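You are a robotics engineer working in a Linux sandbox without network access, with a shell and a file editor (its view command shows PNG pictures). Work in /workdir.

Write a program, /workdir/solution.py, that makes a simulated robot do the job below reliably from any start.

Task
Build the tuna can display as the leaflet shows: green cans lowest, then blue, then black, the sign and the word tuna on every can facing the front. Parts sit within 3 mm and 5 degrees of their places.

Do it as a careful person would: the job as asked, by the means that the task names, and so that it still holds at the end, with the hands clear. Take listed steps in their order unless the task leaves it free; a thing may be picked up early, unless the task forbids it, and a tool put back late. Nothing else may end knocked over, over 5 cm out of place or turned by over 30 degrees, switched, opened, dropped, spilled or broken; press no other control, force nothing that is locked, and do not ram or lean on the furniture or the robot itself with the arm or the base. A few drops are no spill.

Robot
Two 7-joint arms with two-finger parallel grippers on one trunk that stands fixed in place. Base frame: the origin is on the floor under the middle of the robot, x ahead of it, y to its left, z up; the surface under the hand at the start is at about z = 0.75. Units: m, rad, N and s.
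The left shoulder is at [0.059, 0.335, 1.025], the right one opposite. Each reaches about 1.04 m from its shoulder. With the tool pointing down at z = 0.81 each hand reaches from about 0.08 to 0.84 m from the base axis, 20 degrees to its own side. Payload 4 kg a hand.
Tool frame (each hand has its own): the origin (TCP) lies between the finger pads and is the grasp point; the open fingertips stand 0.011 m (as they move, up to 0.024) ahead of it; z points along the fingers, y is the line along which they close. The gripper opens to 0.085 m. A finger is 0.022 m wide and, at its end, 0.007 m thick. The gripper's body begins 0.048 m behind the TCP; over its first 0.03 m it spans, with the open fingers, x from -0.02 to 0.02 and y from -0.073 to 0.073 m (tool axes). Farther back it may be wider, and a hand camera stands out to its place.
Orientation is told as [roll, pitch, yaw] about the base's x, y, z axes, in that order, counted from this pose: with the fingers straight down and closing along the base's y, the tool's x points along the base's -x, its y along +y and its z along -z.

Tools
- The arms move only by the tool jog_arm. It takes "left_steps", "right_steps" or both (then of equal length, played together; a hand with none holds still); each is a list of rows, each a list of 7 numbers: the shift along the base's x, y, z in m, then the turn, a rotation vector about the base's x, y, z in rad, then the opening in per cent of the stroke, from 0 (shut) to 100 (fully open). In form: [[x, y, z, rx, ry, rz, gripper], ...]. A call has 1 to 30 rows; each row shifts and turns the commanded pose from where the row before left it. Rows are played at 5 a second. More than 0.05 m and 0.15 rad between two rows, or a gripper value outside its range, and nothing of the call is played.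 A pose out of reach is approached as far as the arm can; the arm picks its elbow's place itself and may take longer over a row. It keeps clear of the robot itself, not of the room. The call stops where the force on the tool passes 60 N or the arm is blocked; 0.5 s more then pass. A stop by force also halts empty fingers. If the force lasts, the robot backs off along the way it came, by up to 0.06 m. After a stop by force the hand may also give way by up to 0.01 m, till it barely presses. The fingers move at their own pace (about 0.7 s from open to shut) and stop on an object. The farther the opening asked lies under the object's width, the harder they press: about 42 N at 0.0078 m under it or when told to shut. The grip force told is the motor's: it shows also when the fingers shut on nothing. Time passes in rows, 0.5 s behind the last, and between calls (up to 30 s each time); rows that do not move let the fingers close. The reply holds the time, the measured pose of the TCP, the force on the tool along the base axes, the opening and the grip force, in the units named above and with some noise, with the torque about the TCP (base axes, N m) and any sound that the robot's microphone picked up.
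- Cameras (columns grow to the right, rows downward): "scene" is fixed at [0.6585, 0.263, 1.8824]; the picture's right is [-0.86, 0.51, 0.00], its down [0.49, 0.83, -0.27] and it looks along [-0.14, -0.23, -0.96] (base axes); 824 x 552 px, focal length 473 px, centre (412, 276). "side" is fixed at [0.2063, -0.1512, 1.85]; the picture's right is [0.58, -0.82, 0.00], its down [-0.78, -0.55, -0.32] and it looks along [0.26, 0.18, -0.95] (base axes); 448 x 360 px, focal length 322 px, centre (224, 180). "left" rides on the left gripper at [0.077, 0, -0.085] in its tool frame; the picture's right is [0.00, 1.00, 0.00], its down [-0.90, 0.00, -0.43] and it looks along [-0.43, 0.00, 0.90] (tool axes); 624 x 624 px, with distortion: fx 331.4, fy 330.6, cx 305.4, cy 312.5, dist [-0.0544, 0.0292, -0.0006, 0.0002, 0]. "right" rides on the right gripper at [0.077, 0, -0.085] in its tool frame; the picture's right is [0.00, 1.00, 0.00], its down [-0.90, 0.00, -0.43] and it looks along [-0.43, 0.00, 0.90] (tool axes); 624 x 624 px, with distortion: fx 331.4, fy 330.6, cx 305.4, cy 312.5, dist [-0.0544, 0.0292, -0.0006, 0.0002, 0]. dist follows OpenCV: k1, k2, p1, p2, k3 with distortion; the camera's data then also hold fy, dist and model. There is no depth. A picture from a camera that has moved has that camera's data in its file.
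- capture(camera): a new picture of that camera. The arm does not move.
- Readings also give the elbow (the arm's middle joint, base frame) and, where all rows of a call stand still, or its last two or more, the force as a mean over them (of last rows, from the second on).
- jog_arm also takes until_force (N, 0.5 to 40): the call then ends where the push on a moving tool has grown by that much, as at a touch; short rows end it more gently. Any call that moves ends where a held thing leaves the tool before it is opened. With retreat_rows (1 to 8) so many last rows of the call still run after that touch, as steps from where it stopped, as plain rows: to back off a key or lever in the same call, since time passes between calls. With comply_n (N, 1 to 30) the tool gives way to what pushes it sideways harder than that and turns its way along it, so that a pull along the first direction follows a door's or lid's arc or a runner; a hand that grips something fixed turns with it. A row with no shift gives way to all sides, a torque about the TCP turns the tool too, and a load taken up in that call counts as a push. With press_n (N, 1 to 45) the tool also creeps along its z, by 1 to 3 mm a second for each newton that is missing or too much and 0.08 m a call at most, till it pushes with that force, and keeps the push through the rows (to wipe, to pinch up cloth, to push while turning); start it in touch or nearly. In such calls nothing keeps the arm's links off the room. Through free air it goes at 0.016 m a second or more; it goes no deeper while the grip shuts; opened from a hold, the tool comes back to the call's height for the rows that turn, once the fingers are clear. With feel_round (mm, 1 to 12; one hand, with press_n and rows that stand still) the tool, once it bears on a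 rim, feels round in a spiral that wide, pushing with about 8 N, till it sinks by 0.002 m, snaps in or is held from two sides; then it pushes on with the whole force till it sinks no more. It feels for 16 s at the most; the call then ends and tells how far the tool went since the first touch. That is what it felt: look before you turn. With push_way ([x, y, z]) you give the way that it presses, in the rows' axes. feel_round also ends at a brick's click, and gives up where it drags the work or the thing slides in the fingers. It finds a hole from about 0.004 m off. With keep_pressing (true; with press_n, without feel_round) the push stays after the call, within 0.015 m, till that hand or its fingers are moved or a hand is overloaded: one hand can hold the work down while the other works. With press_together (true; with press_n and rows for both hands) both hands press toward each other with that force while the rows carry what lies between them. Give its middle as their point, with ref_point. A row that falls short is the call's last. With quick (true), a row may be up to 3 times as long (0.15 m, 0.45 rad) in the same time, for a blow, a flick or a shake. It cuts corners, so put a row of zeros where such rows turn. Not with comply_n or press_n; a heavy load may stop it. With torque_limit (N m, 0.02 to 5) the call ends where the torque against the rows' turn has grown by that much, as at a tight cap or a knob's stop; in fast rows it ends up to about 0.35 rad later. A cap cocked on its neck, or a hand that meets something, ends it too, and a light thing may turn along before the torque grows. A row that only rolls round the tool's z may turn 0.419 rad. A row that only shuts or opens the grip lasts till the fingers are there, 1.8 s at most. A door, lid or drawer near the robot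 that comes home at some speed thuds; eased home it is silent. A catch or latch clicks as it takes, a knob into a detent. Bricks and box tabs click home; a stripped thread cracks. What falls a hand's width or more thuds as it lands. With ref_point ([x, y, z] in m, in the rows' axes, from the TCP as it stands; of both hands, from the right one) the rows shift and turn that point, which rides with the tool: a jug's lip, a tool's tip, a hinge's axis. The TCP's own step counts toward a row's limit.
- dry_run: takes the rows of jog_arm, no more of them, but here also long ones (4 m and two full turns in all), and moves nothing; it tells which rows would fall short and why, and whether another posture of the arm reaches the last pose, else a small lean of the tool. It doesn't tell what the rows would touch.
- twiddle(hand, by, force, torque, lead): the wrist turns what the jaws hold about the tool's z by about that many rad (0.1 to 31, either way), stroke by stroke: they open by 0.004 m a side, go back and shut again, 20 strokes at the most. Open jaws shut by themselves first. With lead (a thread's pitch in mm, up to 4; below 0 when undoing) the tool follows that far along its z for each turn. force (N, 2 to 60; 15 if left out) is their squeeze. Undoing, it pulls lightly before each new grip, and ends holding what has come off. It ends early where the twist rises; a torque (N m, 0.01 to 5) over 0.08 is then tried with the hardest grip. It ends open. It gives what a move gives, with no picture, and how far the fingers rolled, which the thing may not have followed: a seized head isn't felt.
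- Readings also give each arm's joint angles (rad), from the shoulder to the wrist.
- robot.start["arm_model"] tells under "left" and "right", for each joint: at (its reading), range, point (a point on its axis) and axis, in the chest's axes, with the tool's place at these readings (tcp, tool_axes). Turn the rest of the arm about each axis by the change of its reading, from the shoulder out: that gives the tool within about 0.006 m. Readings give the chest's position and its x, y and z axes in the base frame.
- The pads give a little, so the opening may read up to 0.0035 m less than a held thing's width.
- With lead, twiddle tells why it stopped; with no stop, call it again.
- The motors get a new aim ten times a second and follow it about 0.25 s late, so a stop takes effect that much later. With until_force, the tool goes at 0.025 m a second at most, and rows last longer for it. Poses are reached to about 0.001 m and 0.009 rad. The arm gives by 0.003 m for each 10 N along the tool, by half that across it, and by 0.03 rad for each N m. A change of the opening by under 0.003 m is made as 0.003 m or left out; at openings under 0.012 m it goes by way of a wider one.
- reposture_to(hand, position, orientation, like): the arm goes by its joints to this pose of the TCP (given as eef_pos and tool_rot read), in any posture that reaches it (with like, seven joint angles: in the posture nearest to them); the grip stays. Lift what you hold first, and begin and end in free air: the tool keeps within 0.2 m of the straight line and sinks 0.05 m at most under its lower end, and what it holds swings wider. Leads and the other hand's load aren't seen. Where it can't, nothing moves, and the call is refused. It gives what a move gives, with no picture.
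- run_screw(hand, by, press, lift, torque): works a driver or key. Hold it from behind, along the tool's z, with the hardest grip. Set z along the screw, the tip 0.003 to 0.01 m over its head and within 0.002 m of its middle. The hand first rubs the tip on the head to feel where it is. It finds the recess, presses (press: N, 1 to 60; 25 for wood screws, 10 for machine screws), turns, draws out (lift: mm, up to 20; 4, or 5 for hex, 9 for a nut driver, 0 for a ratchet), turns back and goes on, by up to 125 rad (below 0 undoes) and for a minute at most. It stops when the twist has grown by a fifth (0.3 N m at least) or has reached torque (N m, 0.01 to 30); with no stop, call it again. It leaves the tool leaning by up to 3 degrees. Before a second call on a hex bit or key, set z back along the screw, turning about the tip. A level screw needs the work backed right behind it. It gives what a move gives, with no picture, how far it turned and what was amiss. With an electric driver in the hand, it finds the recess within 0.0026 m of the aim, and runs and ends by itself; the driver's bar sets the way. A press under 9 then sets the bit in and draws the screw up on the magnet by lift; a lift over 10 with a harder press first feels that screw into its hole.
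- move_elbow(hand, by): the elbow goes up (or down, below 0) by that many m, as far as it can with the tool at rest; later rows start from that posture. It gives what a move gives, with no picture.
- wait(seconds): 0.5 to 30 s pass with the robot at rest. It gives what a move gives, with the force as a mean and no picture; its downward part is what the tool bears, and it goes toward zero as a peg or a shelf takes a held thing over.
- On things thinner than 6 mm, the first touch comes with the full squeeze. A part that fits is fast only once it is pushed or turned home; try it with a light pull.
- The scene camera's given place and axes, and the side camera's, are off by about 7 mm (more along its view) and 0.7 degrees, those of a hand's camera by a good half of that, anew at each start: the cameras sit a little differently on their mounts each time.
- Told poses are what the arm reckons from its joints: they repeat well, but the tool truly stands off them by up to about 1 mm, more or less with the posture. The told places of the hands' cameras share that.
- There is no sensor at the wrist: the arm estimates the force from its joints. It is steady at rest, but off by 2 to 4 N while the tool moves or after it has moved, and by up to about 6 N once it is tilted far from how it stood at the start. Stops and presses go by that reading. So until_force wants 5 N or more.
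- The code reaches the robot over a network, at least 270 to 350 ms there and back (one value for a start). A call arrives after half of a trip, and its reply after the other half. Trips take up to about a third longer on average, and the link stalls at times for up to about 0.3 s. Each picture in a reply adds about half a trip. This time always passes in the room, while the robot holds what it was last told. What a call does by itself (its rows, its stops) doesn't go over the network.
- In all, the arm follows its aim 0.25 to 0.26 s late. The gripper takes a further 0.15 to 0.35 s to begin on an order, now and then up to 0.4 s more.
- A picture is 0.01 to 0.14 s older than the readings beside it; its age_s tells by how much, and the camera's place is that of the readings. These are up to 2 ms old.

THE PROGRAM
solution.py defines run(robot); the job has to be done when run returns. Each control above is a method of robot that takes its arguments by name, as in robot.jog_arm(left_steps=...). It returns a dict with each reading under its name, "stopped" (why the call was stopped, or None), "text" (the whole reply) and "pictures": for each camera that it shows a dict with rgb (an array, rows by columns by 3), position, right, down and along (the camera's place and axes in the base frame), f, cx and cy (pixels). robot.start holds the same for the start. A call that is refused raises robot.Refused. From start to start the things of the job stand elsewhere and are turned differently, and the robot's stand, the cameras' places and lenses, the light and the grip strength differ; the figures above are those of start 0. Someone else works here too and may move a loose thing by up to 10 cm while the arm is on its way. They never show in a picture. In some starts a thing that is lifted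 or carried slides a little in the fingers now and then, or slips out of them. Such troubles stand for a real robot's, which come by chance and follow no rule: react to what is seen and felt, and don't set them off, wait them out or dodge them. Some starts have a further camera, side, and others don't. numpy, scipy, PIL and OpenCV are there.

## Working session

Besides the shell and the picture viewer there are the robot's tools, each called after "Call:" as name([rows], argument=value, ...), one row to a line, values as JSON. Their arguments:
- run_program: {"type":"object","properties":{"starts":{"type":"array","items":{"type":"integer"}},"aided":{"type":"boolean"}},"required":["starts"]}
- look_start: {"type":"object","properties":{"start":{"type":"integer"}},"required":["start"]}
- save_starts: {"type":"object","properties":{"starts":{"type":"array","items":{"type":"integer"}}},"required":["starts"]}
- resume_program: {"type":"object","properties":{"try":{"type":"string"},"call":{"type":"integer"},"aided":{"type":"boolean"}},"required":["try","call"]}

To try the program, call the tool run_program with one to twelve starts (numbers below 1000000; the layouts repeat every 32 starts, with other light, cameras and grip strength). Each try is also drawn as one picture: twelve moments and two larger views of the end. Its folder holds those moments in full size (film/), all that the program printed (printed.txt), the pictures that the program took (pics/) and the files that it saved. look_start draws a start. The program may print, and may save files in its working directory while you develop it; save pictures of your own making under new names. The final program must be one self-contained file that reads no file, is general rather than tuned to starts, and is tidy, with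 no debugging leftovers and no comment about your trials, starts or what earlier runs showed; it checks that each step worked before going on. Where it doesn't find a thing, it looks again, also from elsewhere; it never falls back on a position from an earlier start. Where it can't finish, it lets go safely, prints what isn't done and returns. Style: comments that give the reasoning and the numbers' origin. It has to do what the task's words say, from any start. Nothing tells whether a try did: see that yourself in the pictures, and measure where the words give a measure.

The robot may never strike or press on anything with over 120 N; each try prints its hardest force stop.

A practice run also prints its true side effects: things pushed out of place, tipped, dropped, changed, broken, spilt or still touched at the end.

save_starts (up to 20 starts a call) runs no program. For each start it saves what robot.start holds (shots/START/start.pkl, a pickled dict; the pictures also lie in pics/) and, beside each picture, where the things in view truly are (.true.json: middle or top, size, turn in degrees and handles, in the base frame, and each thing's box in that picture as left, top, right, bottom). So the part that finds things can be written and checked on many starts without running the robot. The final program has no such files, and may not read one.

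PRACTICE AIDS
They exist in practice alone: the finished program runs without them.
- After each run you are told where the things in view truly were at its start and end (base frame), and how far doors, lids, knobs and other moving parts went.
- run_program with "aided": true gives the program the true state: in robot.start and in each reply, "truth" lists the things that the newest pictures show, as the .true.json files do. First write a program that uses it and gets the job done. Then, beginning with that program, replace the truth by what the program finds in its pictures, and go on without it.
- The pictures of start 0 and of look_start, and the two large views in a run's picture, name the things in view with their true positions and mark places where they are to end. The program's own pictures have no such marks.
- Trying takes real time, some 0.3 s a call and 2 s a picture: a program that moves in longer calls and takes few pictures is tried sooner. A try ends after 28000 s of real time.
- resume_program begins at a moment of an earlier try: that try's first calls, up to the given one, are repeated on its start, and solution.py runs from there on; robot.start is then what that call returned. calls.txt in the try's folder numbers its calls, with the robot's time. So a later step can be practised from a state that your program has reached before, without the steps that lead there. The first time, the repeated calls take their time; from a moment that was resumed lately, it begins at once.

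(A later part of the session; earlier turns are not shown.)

Call:
run_program(starts=[38,40,41,43,44,45,46,47,35,37], aided=true)

```text
start 38: the program ran to its end; ended at 1270 s after 652 calls; force stops 0; side effects: none; picture: runs/019_start38/film.png
truly, at the start (base frame, m): display base middle [0.544, -0.048, 0.772], turned -83.0 degrees; display post middle [0.696, -0.495, 0.756], turned -96.0 degrees; small sweet corn can middle [0.511, 0.149, 0.769], turned -73.0 degrees; small sweet corn can middle [0.526, 0.278, 0.769], turned -88.0 degrees; small sweet corn can middle [0.603, 0.159, 0.769], turned -131.0 degrees; small sweet corn can middle [0.705, 0.233, 0.769], turned -91.0 degrees; long shelf middle [0.744, 0.403, 0.755], turned -83.0 degrees; small spring water can middle [0.531, -0.245, 0.769], turned -117.0 degrees; small spring water can middle [0.523, -0.326, 0.769], turned -86.0 degrees; small spring water can middle [0.554, -0.47, 0.769], turned -59.0 degrees; short shelf middle [0.72, -0.343, 0.755], turned 90.0 degrees; small hot pepper can middle [0.616, -0.25, 0.769], turned -57.0 degrees; small hot pepper can middle [0.615, -0.341, 0.769], turned -123.0 degrees; display sign middle [0.815, -0.392, 0.775], turned -92.0 degrees; leaflet middle [0.77, -0.052, 0.883], turned -90.0 degrees
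truly, at the end (base frame, m): display base middle [0.544, -0.048, 0.772], turned -83.0 degrees; display post middle [0.577, -0.044, 0.846], turned 97.0 degrees; small sweet corn can middle [0.53, -0.08, 0.783], turned -83.0 degrees; small sweet corn can middle [0.516, 0.039, 0.783], turned -83.0 degrees; small sweet corn can middle [0.523, -0.021, 0.783], turned -83.0 degrees; small sweet corn can middle [0.536, -0.139, 0.783], turned -82.0 degrees; long shelf middle [0.543, -0.048, 0.807], turned -84.0 degrees; small spring water can middle [0.526, -0.05, 0.828], turned -84.0 degrees; small spring water can middle [0.532, -0.109, 0.828], turned -84.0 degrees; small spring water can middle [0.519, 0.01, 0.828], turned -84.0 degrees; short shelf middle [0.543, -0.048, 0.852], turned -83.0 degrees; small hot pepper can middle [0.529, -0.08, 0.873], turned -83.0 degrees; small hot pepper can middle [0.522, -0.021, 0.873], turned -83.0 degrees; display sign middle [0.578, -0.044, 0.933], turned -83.0 degrees; corn wheel middle [0.357, 0.628, 0.767], turned 104.0 degrees; corn wheel middle [0.284, 0.628, 0.767], turned 101.0 degrees
   SLID green can [-0.6 -2.   0.7] 1.0
   SLID black can [-0.1 -0.4 -6.1] 2.1
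   RETRY black can
The display is built.
 calls 652 t 1269.8 cpu 172 MB 264

start 40: the program ran to its end; ended at 1287 s after 635 calls; force stops 0; side effects: none; picture: runs/019_start40/film.png
truly, at the start (base frame, m): display base middle [0.563, -0.045, 0.772], turned -76.0 degrees; display post middle [0.668, -0.5, 0.756], turned -79.0 degrees; small sweet corn can middle [0.513, 0.161, 0.769], turned -65.0 degrees; small sweet corn can middle [0.524, 0.279, 0.769], turned -124.0 degrees; small sweet corn can middle [0.613, 0.169, 0.769], turned -131.0 degrees; small sweet corn can middle [0.614, 0.306, 0.769], turned -62.0 degrees; long shelf middle [0.718, 0.314, 0.755], turned -89.0 degrees; small spring water can middle [0.531, -0.245, 0.769], turned -117.0 degrees; small spring water can middle [0.536, -0.335, 0.769], turned -76.0 degrees; small spring water can middle [0.527, -0.425, 0.769], turned -38.0 degrees; short shelf middle [0.736, -0.367, 0.755], turned -87.0 degrees; small hot pepper can middle [0.616, -0.25, 0.769], turned -57.0 degrees; small hot pepper can middle [0.618, -0.374, 0.769], turned -98.0 degrees; display sign middle [0.827, -0.393, 0.775], turned -93.0 degrees; leaflet middle [0.772, -0.056, 0.883], turned -90.0 degrees
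truly, at the end (base frame, m): display base middle [0.563, -0.045, 0.772], turned -76.0 degrees; display post middle [0.596, -0.037, 0.846], turned 104.0 degrees; small sweet corn can middle [0.552, -0.079, 0.783], turned -77.0 degrees; small sweet corn can middle [0.566, -0.136, 0.783], turned -76.0 degrees; small sweet corn can middle [0.538, -0.02, 0.783], turned -75.0 degrees; small sweet corn can middle [0.524, 0.039, 0.783], turned -76.0 degrees; long shelf middle [0.562, -0.045, 0.807], turned -76.0 degrees; small spring water can middle [0.544, -0.05, 0.828], turned -77.0 degrees; small spring water can middle [0.559, -0.108, 0.828], turned -77.0 degrees; small spring water can middle [0.531, 0.009, 0.828], turned -76.0 degrees; short shelf middle [0.563, -0.045, 0.852], turned -76.0 degrees; small hot pepper can middle [0.553, -0.078, 0.873], turned -76.0 degrees; small hot pepper can middle [0.539, -0.019, 0.873], turned -77.0 degrees; display sign middle [0.596, -0.036, 0.933], turned -76.0 degrees; corn wheel middle [0.357, 0.628, 0.767], turned 104.0 degrees
The display is built.
 calls 635 t 1286.8 cpu 170 MB 257

start 41: the program ran to its end; ended at 1331 s after 684 calls; force stops 0; side effects: none; picture: runs/019_start41/film.png
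truly, at the start (base frame, m): display base middle [0.639, 0.111, 0.772], turned -89.0 degrees; display post middle [0.779, -0.351, 0.756], turned -84.0 degrees; small sweet corn can middle [0.569, 0.302, 0.769], turned 120.0 degrees; small sweet corn can middle [0.581, 0.438, 0.769], turned -137.0 degrees; small sweet corn can middle [0.658, 0.318, 0.769], turned -128.0 degrees; small sweet corn can middle [0.714, 0.414, 0.769], turned -90.0 degrees; long shelf middle [0.754, 0.553, 0.755], turned 90.0 degrees; small spring water can middle [0.566, -0.096, 0.769], turned -134.0 degrees; small spring water can middle [0.58, -0.183, 0.769], turned -78.0 degrees; small spring water can middle [0.606, -0.314, 0.769], turned -33.0 degrees; short shelf middle [0.781, -0.2, 0.755], turned -93.0 degrees; small hot pepper can middle [0.656, -0.081, 0.769], turned -53.0 degrees; small hot pepper can middle [0.667, -0.191, 0.769], turned -91.0 degrees; display sign middle [0.865, -0.21, 0.775], turned -95.0 degrees; leaflet middle [0.816, 0.11, 0.883], turned -90.0 degrees
truly, at the end (base frame, m): display base middle [0.639, 0.111, 0.772], turned -89.0 degrees; display post middle [0.674, 0.111, 0.846], turned 91.0 degrees; small sweet corn can middle [0.621, 0.08, 0.783], turned -89.0 degrees; small sweet corn can middle [0.62, 0.2, 0.783], turned -88.0 degrees; small sweet corn can middle [0.621, 0.141, 0.783], turned -89.0 degrees; small sweet corn can middle [0.622, 0.02, 0.783], turned -89.0 degrees; long shelf middle [0.64, 0.11, 0.807], turned -89.0 degrees; small spring water can middle [0.622, 0.11, 0.828], turned -89.0 degrees; small spring water can middle [0.623, 0.05, 0.828], turned -90.0 degrees; small spring water can middle [0.622, 0.17, 0.83], turned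 -89.0 degrees; short shelf middle [0.639, 0.111, 0.854], turned -89.0 degrees; small hot pepper can middle [0.622, 0.081, 0.874], turned -89.0 degrees; small hot pepper can middle [0.621, 0.141, 0.875], turned -88.0 degrees; display sign middle [0.673, 0.111, 0.933], turned -90.0 degrees
The blue can isn't as it was.
   SLID blue can [ 1.1 -0.4  1. ] 4.0
The display is built.
 calls 684 t 1330.7 cpu 177 MB 258

start 43: the program ran to its end; ended at 1527 s after 762 calls; force stops 0; side effects: none; picture: runs/019_start43/film.png
truly, at the start (base frame, m): display base middle [0.549, 0.001, 0.772], turned -96.0 degrees; display post middle [0.71, -0.403, 0.756], turned -86.0 degrees; small sweet corn can middle [0.531, 0.212, 0.769], turned -73.0 degrees; small sweet corn can middle [0.52, 0.336, 0.769], turned -134.0 degrees; small sweet corn can middle [0.616, 0.22, 0.769], turned -128.0 degrees; small sweet corn can middle [0.713, 0.305, 0.769], turned -96.0 degrees; long shelf middle [0.696, 0.462, 0.755], turned -26.0 degrees; small spring water can middle [0.523, -0.2, 0.769], turned -119.0 degrees; small spring water can middle [0.521, -0.284, 0.769], turned -84.0 degrees; small spring water can middle [0.554, -0.393, 0.769], turned -55.0 degrees; short shelf middle [0.727, -0.292, 0.755], turned -87.0 degrees; small hot pepper can middle [0.616, -0.2, 0.769], turned -57.0 degrees; small hot pepper can middle [0.62, -0.305, 0.769], turned -73.0 degrees; display sign middle [0.821, -0.299, 0.775], turned -86.0 degrees; leaflet middle [0.766, 0.01, 0.883], turned -90.0 degrees
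truly, at the end (base frame, m): display base middle [0.549, 0.001, 0.772], turned -96.0 degrees; display post middle [0.582, -0.003, 0.846], turned 84.0 degrees; small sweet corn can middle [0.528, -0.028, 0.783], turned -96.0 degrees; small sweet corn can middle [0.523, -0.088, 0.783], turned -97.0 degrees; small sweet corn can middle [0.534, 0.032, 0.783], turned -96.0 degrees; small sweet corn can middle [0.541, 0.092, 0.783], turned -95.0 degrees; long shelf middle [0.548, 0.0, 0.807], turned -96.0 degrees; small spring water can middle [0.53, 0.002, 0.828], turned -96.0 degrees; small spring water can middle [0.524, -0.058, 0.828], turned -96.0 degrees; small spring water can middle [0.537, 0.062, 0.828], turned -96.0 degrees; short shelf middle [0.548, 0.001, 0.852], turned -96.0 degrees; small hot pepper can middle [0.527, -0.027, 0.873], turned -96.0 degrees; small hot pepper can middle [0.533, 0.033, 0.873], turned -95.0 degrees; display sign middle [0.583, -0.003, 0.933], turned -96.0 degrees
The green can isn't as it was.
No free way for the long shelf.
The display is built.
 calls 762 t 1526.7 cpu 241 MB 258

start 44: the program ran to its end; ended at 1687 s after 869 calls; force stops 0; side effects: none; picture: runs/019_start44/film.png
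truly, at the start (base frame, m): display base middle [0.634, 0.019, 0.772], turned -91.0 degrees; display post middle [0.763, -0.473, 0.756], turned -75.0 degrees; small sweet corn can middle [0.624, 0.217, 0.769], turned -65.0 degrees; small sweet corn can middle [0.628, 0.342, 0.769], turned -128.0 degrees; small sweet corn can middle [0.716, 0.22, 0.769], turned -128.0 degrees; small sweet corn can middle [0.714, 0.31, 0.769], turned -94.0 degrees; long shelf middle [0.767, 0.468, 0.755], turned 179.0 degrees; small spring water can middle [0.614, -0.192, 0.769], turned -103.0 degrees; small spring water can middle [0.625, -0.288, 0.769], turned -86.0 degrees; small spring water can middle [0.647, -0.382, 0.769], turned -70.0 degrees; short shelf middle [0.834, -0.29, 0.755], turned -93.0 degrees; small hot pepper can middle [0.703, -0.205, 0.769], turned -47.0 degrees; small hot pepper can middle [0.701, -0.295, 0.769], turned -101.0 degrees; display sign middle [0.92, -0.316, 0.775], turned -87.0 degrees
truly, at the end (base frame, m): display base middle [0.634, 0.019, 0.772], turned -91.0 degrees; display post middle [0.668, 0.019, 0.846], turned 89.0 degrees; small sweet corn can middle [0.616, -0.011, 0.783], turned -90.0 degrees; small sweet corn can middle [0.617, 0.109, 0.783], turned -89.0 degrees; small sweet corn can middle [0.617, 0.049, 0.783], turned -90.0 degrees; small sweet corn can middle [0.615, -0.07, 0.783], turned -90.0 degrees; long shelf middle [0.634, 0.018, 0.807], turned -90.0 degrees; small spring water can middle [0.617, 0.019, 0.828], turned -90.0 degrees; small spring water can middle [0.616, -0.042, 0.828], turned -90.0 degrees; small spring water can middle [0.617, 0.079, 0.828], turned -91.0 degrees; short shelf middle [0.634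, 0.019, 0.852], turned -91.0 degrees; small hot pepper can middle [0.615, -0.011, 0.873], turned -91.0 degrees; small hot pepper can middle [0.616, 0.048, 0.873], turned -91.0 degrees; display sign middle [0.669, 0.018, 0.933], turned -91.0 degrees
ng shelf.
   RETRY long shelf
   RETRY long shelf
   RETRY long shelf
   RETRY long shelf
   SLID blue can [-0.2 -2.5  0.9] 0.8
   RETRY blue can
   SLID blue can [-0.2  1.8 -1. ] 1.3
   SLID blue can [-0.2 -2.2  0.9] 1.3
   RETRY blue can
   SLID blue can [ 0.1  1.9 -0.7] 1.2
The display is built.
 calls 868 t 1686.6 cpu 217 MB 262

start 45: the program ran to its end; ended at 1909 s after 955 calls; force stops 0; side effects: none; picture: runs/019_start45/film.png
truly, at the start (base frame, m): display base middle [0.633, 0.005, 0.772], turned -95.0 degrees; display post middle [0.789, -0.43, 0.756], turned -111.0 degrees; small sweet corn can middle [0.576, 0.199, 0.769], turned 177.0 degrees; small sweet corn can middle [0.573, 0.278, 0.769], turned -99.0 degrees; small sweet corn can middle [0.665, 0.204, 0.769], turned -132.0 degrees; small sweet corn can middle [0.654, 0.315, 0.769], turned -94.0 degrees; long shelf middle [0.817, 0.409, 0.755], turned -75.0 degrees; small spring water can middle [0.578, -0.188, 0.769], turned -133.0 degrees; small spring water can middle [0.594, -0.285, 0.769], turned -94.0 degrees; small spring water can middle [0.576, -0.373, 0.769], turned -46.0 degrees; short shelf middle [0.791, -0.308, 0.755], turned -90.0 degrees; small hot pepper can middle [0.667, -0.193, 0.769], turned -58.0 degrees; small hot pepper can middle [0.678, -0.298, 0.769], turned 77.0 degrees; display sign middle [0.867, -0.302, 0.775], turned -92.0 degrees
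truly, at the end (base frame, m): display base middle [0.633, 0.005, 0.772], turned -95.0 degrees; display post middle [0.667, 0.002, 0.846], turned 84.0 degrees; small sweet corn can middle [0.612, -0.023, 0.783], turned -96.0 degrees; small sweet corn can middle [0.606, -0.083, 0.783], turned -95.0 degrees; small sweet corn can middle [0.618, 0.038, 0.783], turned -95.0 degrees; small sweet corn can middle [0.624, 0.097, 0.783], turned -95.0 degrees; long shelf middle [0.633, 0.006, 0.807], turned -96.0 degrees; small spring water can middle [0.615, 0.008, 0.828], turned -96.0 degrees; small spring water can middle [0.608, -0.052, 0.828], turned -95.0 degrees; small spring water can middle [0.622, 0.068, 0.828], turned -97.0 degrees; short shelf middle [0.632, 0.005, 0.852], turned -96.0 degrees; small hot pepper can middle [0.611, -0.023, 0.873], turned -96.0 degrees; small hot pepper can middle [0.618, 0.038, 0.873], turned -96.0 degrees; display sign middle [0.667, 0.002, 0.933], turned -96.0 degrees
an [-0.1 -1.9  1.4] 0.5
   RETRY blue can
   SLID blue can [ 0.1  1.8 -0.3] 2.6
   SLID blue can [-0.2 -1.9  1.6] 0.9
   RETRY blue can
   SLID blue can [-0.3  1.9 -1.5] 1.6
The fingers didn't get the sign.
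The sign isn't as it was.
The sign has shifted too far in the fingers.
The display is built.
 calls 955 t 1908.5 cpu 259 MB 261

start 46: the program ran to its end; ended at 1248 s after 629 calls; force stops 0; side effects: none; picture: runs/019_start46/film.png
truly, at the start (base frame, m): display base middle [0.55, 0.005, 0.772], turned -93.0 degrees; display post middle [0.678, -0.465, 0.756], turned -86.0 degrees; small sweet corn can middle [0.513, 0.194, 0.769], turned -67.0 degrees; small sweet corn can middle [0.503, 0.334, 0.769], turned -102.0 degrees; small sweet corn can middle [0.601, 0.232, 0.769], turned -89.0 degrees; small sweet corn can middle [0.611, 0.346, 0.769], turned -102.0 degrees; long shelf middle [0.748, 0.403, 0.755], turned -86.0 degrees; small spring water can middle [0.51, -0.192, 0.769], turned -124.0 degrees; small spring water can middle [0.514, -0.274, 0.769], turned -84.0 degrees; small spring water can middle [0.542, -0.414, 0.769], turned -37.0 degrees; short shelf middle [0.728, -0.299, 0.755], turned -86.0 degrees; small hot pepper can middle [0.606, -0.188, 0.769], turned -61.0 degrees; small hot pepper can middle [0.609, -0.334, 0.769], turned -91.0 degrees; display sign middle [0.82, -0.331, 0.775], turned -90.0 degrees; leaflet middle [0.769, -0.001, 0.883], turned -90.0 degrees
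truly, at the end (base frame, m): display base middle [0.55, 0.005, 0.772], turned -93.0 degrees; display post middle [0.584, 0.003, 0.846], turned 87.0 degrees; small sweet corn can middle [0.53, -0.024, 0.783], turned -93.0 degrees; small sweet corn can middle [0.527, -0.084, 0.783], turned -94.0 degrees; small sweet corn can middle [0.533, 0.036, 0.783], turned -93.0 degrees; small sweet corn can middle [0.537, 0.096, 0.783], turned -92.0 degrees; long shelf middle [0.549, 0.004, 0.807], turned -93.0 degrees; small spring water can middle [0.532, 0.006, 0.828], turned -94.0 degrees; small spring water can middle [0.528, -0.055, 0.828], turned -94.0 degrees; small spring water can middle [0.535, 0.065, 0.828], turned -92.0 degrees; short shelf middle [0.55, 0.005, 0.852], turned -93.0 degrees; small hot pepper can middle [0.531, -0.024, 0.873], turned -93.0 degrees; small hot pepper can middle [0.533, 0.037, 0.873], turned -93.0 degrees; display sign middle [0.584, 0.003, 0.933], turned -93.0 degrees
The display is built.
 calls 629 t 1247.3 cpu 167 MB 257

start 47: the program ran to its end; ended at 1392 s after 691 calls; force stops 0; side effects: none; picture: runs/019_start47/film.png
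truly, at the start (base frame, m): display base middle [0.638, 0.02, 0.772], turned -89.0 degrees; display post middle [0.761, -0.434, 0.756], turned -80.0 degrees; small sweet corn can middle [0.571, 0.221, 0.769], turned -73.0 degrees; small sweet corn can middle [0.568, 0.336, 0.769], turned -91.0 degrees; small sweet corn can middle [0.667, 0.212, 0.769], turned -126.0 degrees; small sweet corn can middle [0.673, 0.33, 0.769], turned -102.0 degrees; long shelf middle [0.823, 0.379, 0.755], turned 97.0 degrees; small spring water can middle [0.579, -0.185, 0.769], turned -149.0 degrees; small spring water can middle [0.586, -0.292, 0.769], turned -86.0 degrees; small spring water can middle [0.615, -0.402, 0.769], turned -19.0 degrees; short shelf middle [0.785, -0.303, 0.755], turned -87.0 degrees; small hot pepper can middle [0.666, -0.194, 0.769], turned -57.0 degrees; small hot pepper can middle [0.678, -0.3, 0.769], turned -86.0 degrees; display sign middle [0.881, -0.332, 0.775], turned -95.0 degrees; leaflet middle [0.816, 0.01, 0.883], turned -90.0 degrees
truly, at the end (base frame, m): display base middle [0.638, 0.02, 0.772], turned -89.0 degrees; display post middle [0.672, 0.02, 0.846], turned 92.0 degrees; small sweet corn can middle [0.62, 0.05, 0.783], turned -87.0 degrees; small sweet corn can middle [0.618, 0.11, 0.783], turned -88.0 degrees; small sweet corn can middle [0.621, -0.01, 0.783], turned -88.0 degrees; small sweet corn can middle [0.622, -0.071, 0.783], turned -88.0 degrees; long shelf middle [0.638, 0.02, 0.807], turned -88.0 degrees; small spring water can middle [0.619, 0.019, 0.828], turned -89.0 degrees; small spring water can middle [0.621, -0.041, 0.828], turned -89.0 degrees; small spring water can middle [0.618, 0.08, 0.828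], turned -88.0 degrees; short shelf middle [0.639, 0.019, 0.852], turned -88.0 degrees; small hot pepper can middle [0.622, -0.012, 0.873], turned -88.0 degrees; small hot pepper can middle [0.621, 0.047, 0.873], turned -88.0 degrees; display sign middle [0.673, 0.019, 0.933], turned -89.0 degrees
The green can isn't as it was.
The display is built.
 calls 691 t 1391.6 cpu 189 MB 265

start 35: the program ran to its end; ended at 1488 s after 599 calls; force stops 0; side effects: mini corn on the floor; picture: runs/019_start35/film.png
truly, at the start (base frame, m): display base middle [0.587, -0.099, 0.772], turned -90.0 degrees; display post middle [0.791, -0.52, 0.756], turned -96.0 degrees; small sweet corn can middle [0.557, 0.118, 0.769], turned -69.0 degrees; small sweet corn can middle [0.582, 0.247, 0.769], turned -84.0 degrees; small sweet corn can middle [0.648, 0.116, 0.769], turned -135.0 degrees; small sweet corn can middle [0.682, 0.237, 0.769], turned 39.0 degrees; long shelf middle [0.82, 0.259, 0.755], turned -75.0 degrees; small spring water can middle [0.565, -0.293, 0.769], turned -109.0 degrees; small spring water can middle [0.588, -0.385, 0.769], turned -83.0 degrees; small spring water can middle [0.591, -0.511, 0.769], turned -33.0 degrees; short shelf middle [0.777, -0.4, 0.755], turned -90.0 degrees; small hot pepper can middle [0.664, -0.293, 0.769], turned -43.0 degrees; small hot pepper can middle [0.681, -0.409, 0.769], turned -106.0 degrees; display sign middle [0.866, -0.391, 0.775], turned -98.0 degrees; leaflet middle [0.816, -0.09, 0.883], turned -90.0 degrees
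truly, at the end (base frame, m): display base middle [0.587, -0.099, 0.772], turned -90.0 degrees; display post middle [0.621, -0.099, 0.846], turned 90.0 degrees; small sweet corn can middle [0.463, 0.68, 0.019], turned 14.0 degrees; small sweet corn can middle [0.568, -0.069, 0.783], turned -89.0 degrees; small sweet corn can middle [0.569, -0.129, 0.783], turned -90.0 degrees; small sweet corn can middle [0.57, -0.189, 0.783], turned -89.0 degrees; long shelf middle [0.82, 0.259, 0.755], turned -75.0 degrees; small spring water can middle [0.565, -0.293, 0.769], turned -109.0 degrees; small spring water can middle [0.588, -0.385, 0.769], turned -83.0 degrees; small spring water can middle [0.591, -0.511, 0.769], turned -33.0 degrees; short shelf middle [0.777, -0.4, 0.755], turned -90.0 degrees; small hot pepper can middle [0.664, -0.293, 0.769], turned -43.0 degrees; small hot pepper can middle [0.681, -0.409, 0.769], turned -106.0 degrees; display sign middle [0.866, -0.391, 0.775], turned -98.0 degrees; corn wheel middle [0.334, 0.578, 0.767], turned 101.0 degrees; corn wheel middle [0.407, 0.578, 0.767], turned 104.0 degrees
bring.
   MISSING ['green can']
   MISSING ['green can']
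   MISSING ['green can']
   MISSING ['green can']
   MISSING ['green can']
Not done: There is no green can that a hand can bring. Still to be placed: green can, long shelf, blue can, blue can, blue can, short shelf, black can, black can, sign
 calls 599 t 1487.8 cpu 569 MB 280

start 37: the program ran to its end; ended at 1271 s after 650 calls; force stops 0; side effects: none; picture: runs/019_start37/film.png
truly, at the start (base frame, m): display base middle [0.55, 0.017, 0.772], turned -81.0 degrees; display post middle [0.676, -0.432, 0.756], turned -79.0 degrees; small sweet corn can middle [0.531, 0.215, 0.769], turned -66.0 degrees; small sweet corn can middle [0.539, 0.312, 0.769], turned -110.0 degrees; small sweet corn can middle [0.616, 0.22, 0.769], turned -128.0 degrees; small sweet corn can middle [0.668, 0.351, 0.769], turned -84.0 degrees; long shelf middle [0.769, 0.365, 0.755], turned -88.0 degrees; small spring water can middle [0.534, -0.171, 0.769], turned -95.0 degrees; small spring water can middle [0.516, -0.262, 0.769], turned -71.0 degrees; small spring water can middle [0.538, -0.417, 0.769], turned -31.0 degrees; short shelf middle [0.736, -0.284, 0.755], turned -91.0 degrees; small hot pepper can middle [0.619, -0.184, 0.769], turned -54.0 degrees; small hot pepper can middle [0.608, -0.278, 0.769], turned -93.0 degrees; display sign middle [0.834, -0.347, 0.775], turned -89.0 degrees; leaflet middle [0.769, 0.023, 0.883], turned -90.0 degrees
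truly, at the end (base frame, m): display base middle [0.55, 0.017, 0.772], turned -81.0 degrees; display post middle [0.585, 0.022, 0.846], turned 98.0 degrees; small sweet corn can middle [0.537, -0.016, 0.783], turned -82.0 degrees; small sweet corn can middle [0.546, -0.076, 0.783], turned -81.0 degrees; small sweet corn can middle [0.527, 0.044, 0.783], turned -81.0 degrees; small sweet corn can middle [0.519, 0.104, 0.783], turned -80.0 degrees; long shelf middle [0.551, 0.016, 0.807], turned -81.0 degrees; small spring water can middle [0.533, 0.013, 0.828], turned -82.0 degrees; small spring water can middle [0.542, -0.046, 0.828], turned -81.0 degrees; small spring water can middle [0.524, 0.073, 0.828], turned -80.0 degrees; short shelf middle [0.551, 0.017, 0.852], turned -82.0 degrees; small hot pepper can middle [0.538, -0.015, 0.873], turned -82.0 degrees; small hot pepper can middle [0.53, 0.044, 0.873], turned -81.0 degrees; display sign middle [0.584, 0.022, 0.933], turned -82.0 degrees
   SLID green can [-1.   0.3 -4.2] 2.1
   RETRY black can
   SLID black can [ 0.   0.3 -6.6] 2.3
The display is built.
 calls 650 t 1270.7 cpu 178 MB 258
```

```bash
cd /workdir; wc -l src/*.py; cat runs/019_start35/notes.txt | head -80
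```

```text
   419 src/a_geo.py
   268 src/b_vision.py
   295 src/c_find.py
   142 src/d_arm.py
   377 src/e_plan.py
   554 src/f_job.py
  2055 total
6/6 t10 bench bench@[709.0 -97.4 737.5] -0.0d
30/30 t42 calibrated 6 0.13
56/56 t79 calibrated 6 0.08
56/56 t79 base base err[-0.2 0.5 -0.3] 0.2d
56/56 t79 height 0.83 [0.0 0.0 -0.4][0.0 0.0 0.0]
74/74 t125 survey green can err[-0.8 0.6 0.0] 0.0d green can err[-0.6 0.2 0.1] 0.0d green can err[-0.8 0.5 0.1] 0.0d long shelf err[-0.3 1.2 0.6] 0.2d green can err[-0.9 0.7 0.0] -1.0d
74/74 t125 height 0.82 [0.0 0.0 -0.1][0.0 0.0 0.0]
92/92 t164 survey sign err[0.1 -0.5 0.2] 0.1d blue can err[-0.1 0.1 0.2] -0.0d post err[-0.0 -0.5 0.1] 0.0d blue can err[0.5 0.3 0.2] -0.0d black can err[0.5 -0.4 0.0] 0.0d blue can err[-0.4 -0.6 0.1] -1.0d short shelf err[-0.1 -0.1 0.7] 0.0d black can err[0.1 0.5 0.2] 0.0d
92/92 t164 bench bench@[708.5 -98.9 737.5] -0.0d
94/92 t183 PLAN post right base -0.00 48.00 30.00
104/104 t203 pick 0.93 post err[-0.7 -0.1 0.7] 0.1d
105/104 t206 gripped 30.00 [0.9 -0.4 -1.0]
107/107 t207 centred 0.95 post err[-0.4 -0.7 0.7] -0.0d [-0.1 -0.0 -1.1][0.5 0.3 0.1]
112/112 t218 held 0.99 post err[-1.0 -0.9 0.1] -0.2d [0.3 0.2 -0.6][0.0 0.1 0.1]
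112/112 t218 support 0.87 base err[-0.4 -0.2 0.1] 0.1d [-0.2 -0.8 0.5][-0.1 -0.1 -0.1]
112/112 t218 miss [1.3 2.1 20.9][0.3 0.2 0.6]
115/115 t222 held 0.98 post err[-1.0 0.3 0.5] -0.1d [0.2 0.6 -0.3][-0.0 0.1 0.0]
115/115 t222 support 0.87 base err[-0.4 -0.0 0.1] 0.1d [-0.0 0.2 0.5][-0.1 -0.2 0.0]
115/115 t222 miss [0.3 0.1 0.3][-0.1 0.2 -0.2]
118/115 t230 down False [-0.8 -1.8 -0.9] [-0.1 0.1 1.1]
120/120 t231 held 0.94 post err[-0.5 -0.3 0.7] -0.8d [0.2 0.1 -0.0][-0.1 0.0 0.0]
120/120 t231 seat [-0.1 -0.4 0.5][0.1 -0.3 0.1]
122/120 t236 no route right True [360.0 -330.0 1080.0][31.3 177.3 0.0]
139/139 t284 support 0.79 base err[0.3 -0.2 -0.6] 0.2d [0.7 -0.1 -0.2][0.0 -0.1 0.1]
139/139 t284 review 0.96 post err[1.3 -0.2 0.2] -0.4d [0.8 0.0 0.7][-0.2 0.1 -0.6] 3
141/139 t290 PLAN green can left base -0.00 18.00 53.00
151/151 t308 pick 0.66 green can err[-0.8 0.4 0.1] -0.0d
152/151 t312 gripped 52.80 [-1.6 -0.6 3.6]
   STOP 155 stopped in row 7 (left hand): the held thing left the tool; the commanded pose is now the measured one stopped in row 7  [-0.7, 0.3, 1.2] 0.853
The left arm was stopped in row 7 (left hand): the held thing left the tool; the commanded pose is now the measured one.
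   EXTRA 156 {'heard': 'thud'}
171/171 t342 no route left False [506.6 -139.1 910.0][-28.3 145.7 8.1]
171/171 t342 base again 0.83 base err[-0.8 0.9 -0.3] 0.3d
190/188 t375 survey green can err[-0.8 0.6 0.0] 0.0d green can err[-0.8 0.5 0.1] -1.0d long shelf err[-0.4 1.2 0.6] 0.0d green can err[-0.8 0.9 -0.1] -0.0d
   MISSING ['green can']
206/206 t416 survey sign err[0.1 -0.5 0.2] 0.1d blue can err[-0.1 0.1 0.2] -0.0d blue can err[0.5 0.3 0.2] -0.0d black can err[0.5 -0.4 0.0] 0.0d blue can err[-0.4 -0.6 0.1] -1.0d short shelf err[-0.1 -0.1 0.7] 0.0d black can err[0.1 0.5 0.2] 0.0d
   MISSING ['green can']
220/220 t455 survey green can err[-0.8 0.6 0.0] 0.0d green can err[-0.8 0.5 0.1] -1.0d long shelf err[-0.4 1.2 0.6] 0.0d green can err[-0.8 0.9 -0.1] -0.0d
   MISSING ['green can']
235/235 t500 survey sign err[0.1 -0.5 0.2] 0.1d blue can err[-0.1 0.1 0.2] -0.0d blue can err[0.5 0.3 0.2] -0.0d black can err[0.5 -0.4 0.0] 0.0d blue can err[-0.4 -0.6 0.1] -1.0d short shelf err[-0.1 -0.1 0.7] 0.0d black can err[0.1 0.5 0.2] 0.0d
   MISSING ['green can']
251/251 t554 survey green can err[-0.8 0.6 0.0] 0.0d green can err[-0.8 0.5 0.1] -1.0d long shelf err[-0.4 1.2 0.6] 0.0d green can err[-0.8 0.9 -0.1] -0.0d
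   MISSING ['green can']
267/267 t603 survey sign err[0.1 -0.5 0.2] 0.1d blue can err[-0.1 0.1 0.2] -0.0d blue can err[0.5 0.3 0.2] -0.0d black can err[0.5 -0.4 0.0] 0.0d blue can err[-0.4 -0.6 0.1] -1.0d short shelf err[-0.1 -0.1 0.7] 0.0d black can err[0.1 0.5 0.2] 0.0d
286/286 t669 support 0.79 base err[0.1 -0.1 -0.6] 0.4d [0.9 -0.9 -0.2][0.1 -0.2 0.0]
286/286 t669 review 0.97 post err[1.3 -0.1 0.1] -0.1d [1.1 -0.1 0.6][-0.2 0.1 -0.4] 3
289/286 t677 PLAN green can left base -15.00 18.00 53.00
300/300 t699 pick 0.70 green can err[-0.7 0.9 -0.0] 0.0d
301/300 t702 gripped 52.80 [-0.2 -0.8 1.7]
309/309 t728 held 9 green can err[-0.7 0.3 -0.7] 0.5d [0.1 0.6 0.5][0.1 0.2 -0.1]
309/309 t728 support 0.85 base err[-0.8 1.1 -0.1] 0.3d [-0.9 1.1 0.3][-0.1 -0.1 -0.1]
309/309 t728 miss [-0.1 -0.6 22.4][0.3 0.5 0.2]
312/312 t732 held 9 green can err[-0.5 0.7 -0.0] 0.5d [-0.2 0.4 0.5][0.1 0.3 -0.2]
312/312 t732 support 0.84 base err[-0.9 1.1 0.0] 0.3d [-0.0 0.0 0.4][-0.1 -0.1 0.0]
312/312 t732 miss [0.2 -0.3 -0.0][0.1 0.1 0.2]
313/312 t735 down False [-0.9 -0.9 2.3] [0.2 -0.0 1.1]
315/315 t737 held 9 green can err[-0.4 1.1 0.0] 0.1d [-0.1 0.5 0.3][0.1 0.2 -0.1]
315/315 t737 seat [0.4 0.0 0.0][-0.1 -0.2 -0.2]
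320/315 t749 PLAN green can left base -60.00 18.00 53.00
331/331 t770 pick 0.70 green can err[-1.0 0.8 0.2] -1.0d
332/331 t774 gripped 52.40 [0.0 -0.2 3.1]
337/337 t781 held 9 green can err[-0.0 1.1 -0.1] -0.9d [0.5 -0.6 -0.2][0.2 -0.1 0.4]
337/337 t781 support 0.77 base err[-0.5 1.1 -0.3] 0.3d [0.3 0.0 0.0][-0.1 -0.1 -0.0]
337/337 t781 miss [0.8 0.2 21.3][0.4 -0.3 0.8]
340/340 t785 held 9 green can err[-0.3 0.7 -0.1] -0.9d [0.6 -0.5 -0.4][0.2 -0.1 0.4]
340/340 t785 support 0.78 base err[-0.5 1.2 -0.3] 0.3d [0.1 0.0 0.1][-0.2 -0.2 0.0]
340/340 t785 miss [0.3 -0.3 0.3][-0.0 -0.0 -0.2]
341/340 t788 down False [0.7 -1.5 3.1] [-0.3 0.4 1.6]
343/343 t790 held 9 green can err[-0.2 1.6 0.1] -0.9d [0.2 -0.3 -0.6][0.3 -0.0 0.4]
343/343 t790 seat [-0.5 0.6 0.5][0.1 -0.0 -0.2]
348/343 t804 PLAN green can left base -45.00 10.00 53.00
358/358 t822 pick 0.72 green can err[-1.2 0.4 0.3] 0.0d
359/358 t826 gripped 52.40 [0.3 -0.5 1.2]
366/366 t848 held 9 green can err[-0.7 0.3 0.2] 0.1d [-1.0 0.6 -0.6][0.1 0.4 -0.2]
366/366 t848 support 0.75 base err[-0.6 0.9 0.0] 0.3d [-0.2 -0.3 0.3][-0.1 -0.1 -0.0]
366/366 t848 miss [1.4 0.5 21.2][-0.1 0.5 -0.1]
369/369 t852 held 9 green can err[-0.1 0.8 -0.6] 0.1d [-0.6 0.9 -0.9][0.1 0.5 -0.3]
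369/369 t852 support 0.74 base err[-0.6 1.0 -0.1] 0.3d [0.0 0.1 0.3][-0.1 -0.1 0.0]
369/369 t852 miss [0.1 -0.0 -0.4][0.2 0.1 -0.2]
370/369 t856 down False [-0.6 -0.3 2.1] [1.1 -0.2 1.1]
```

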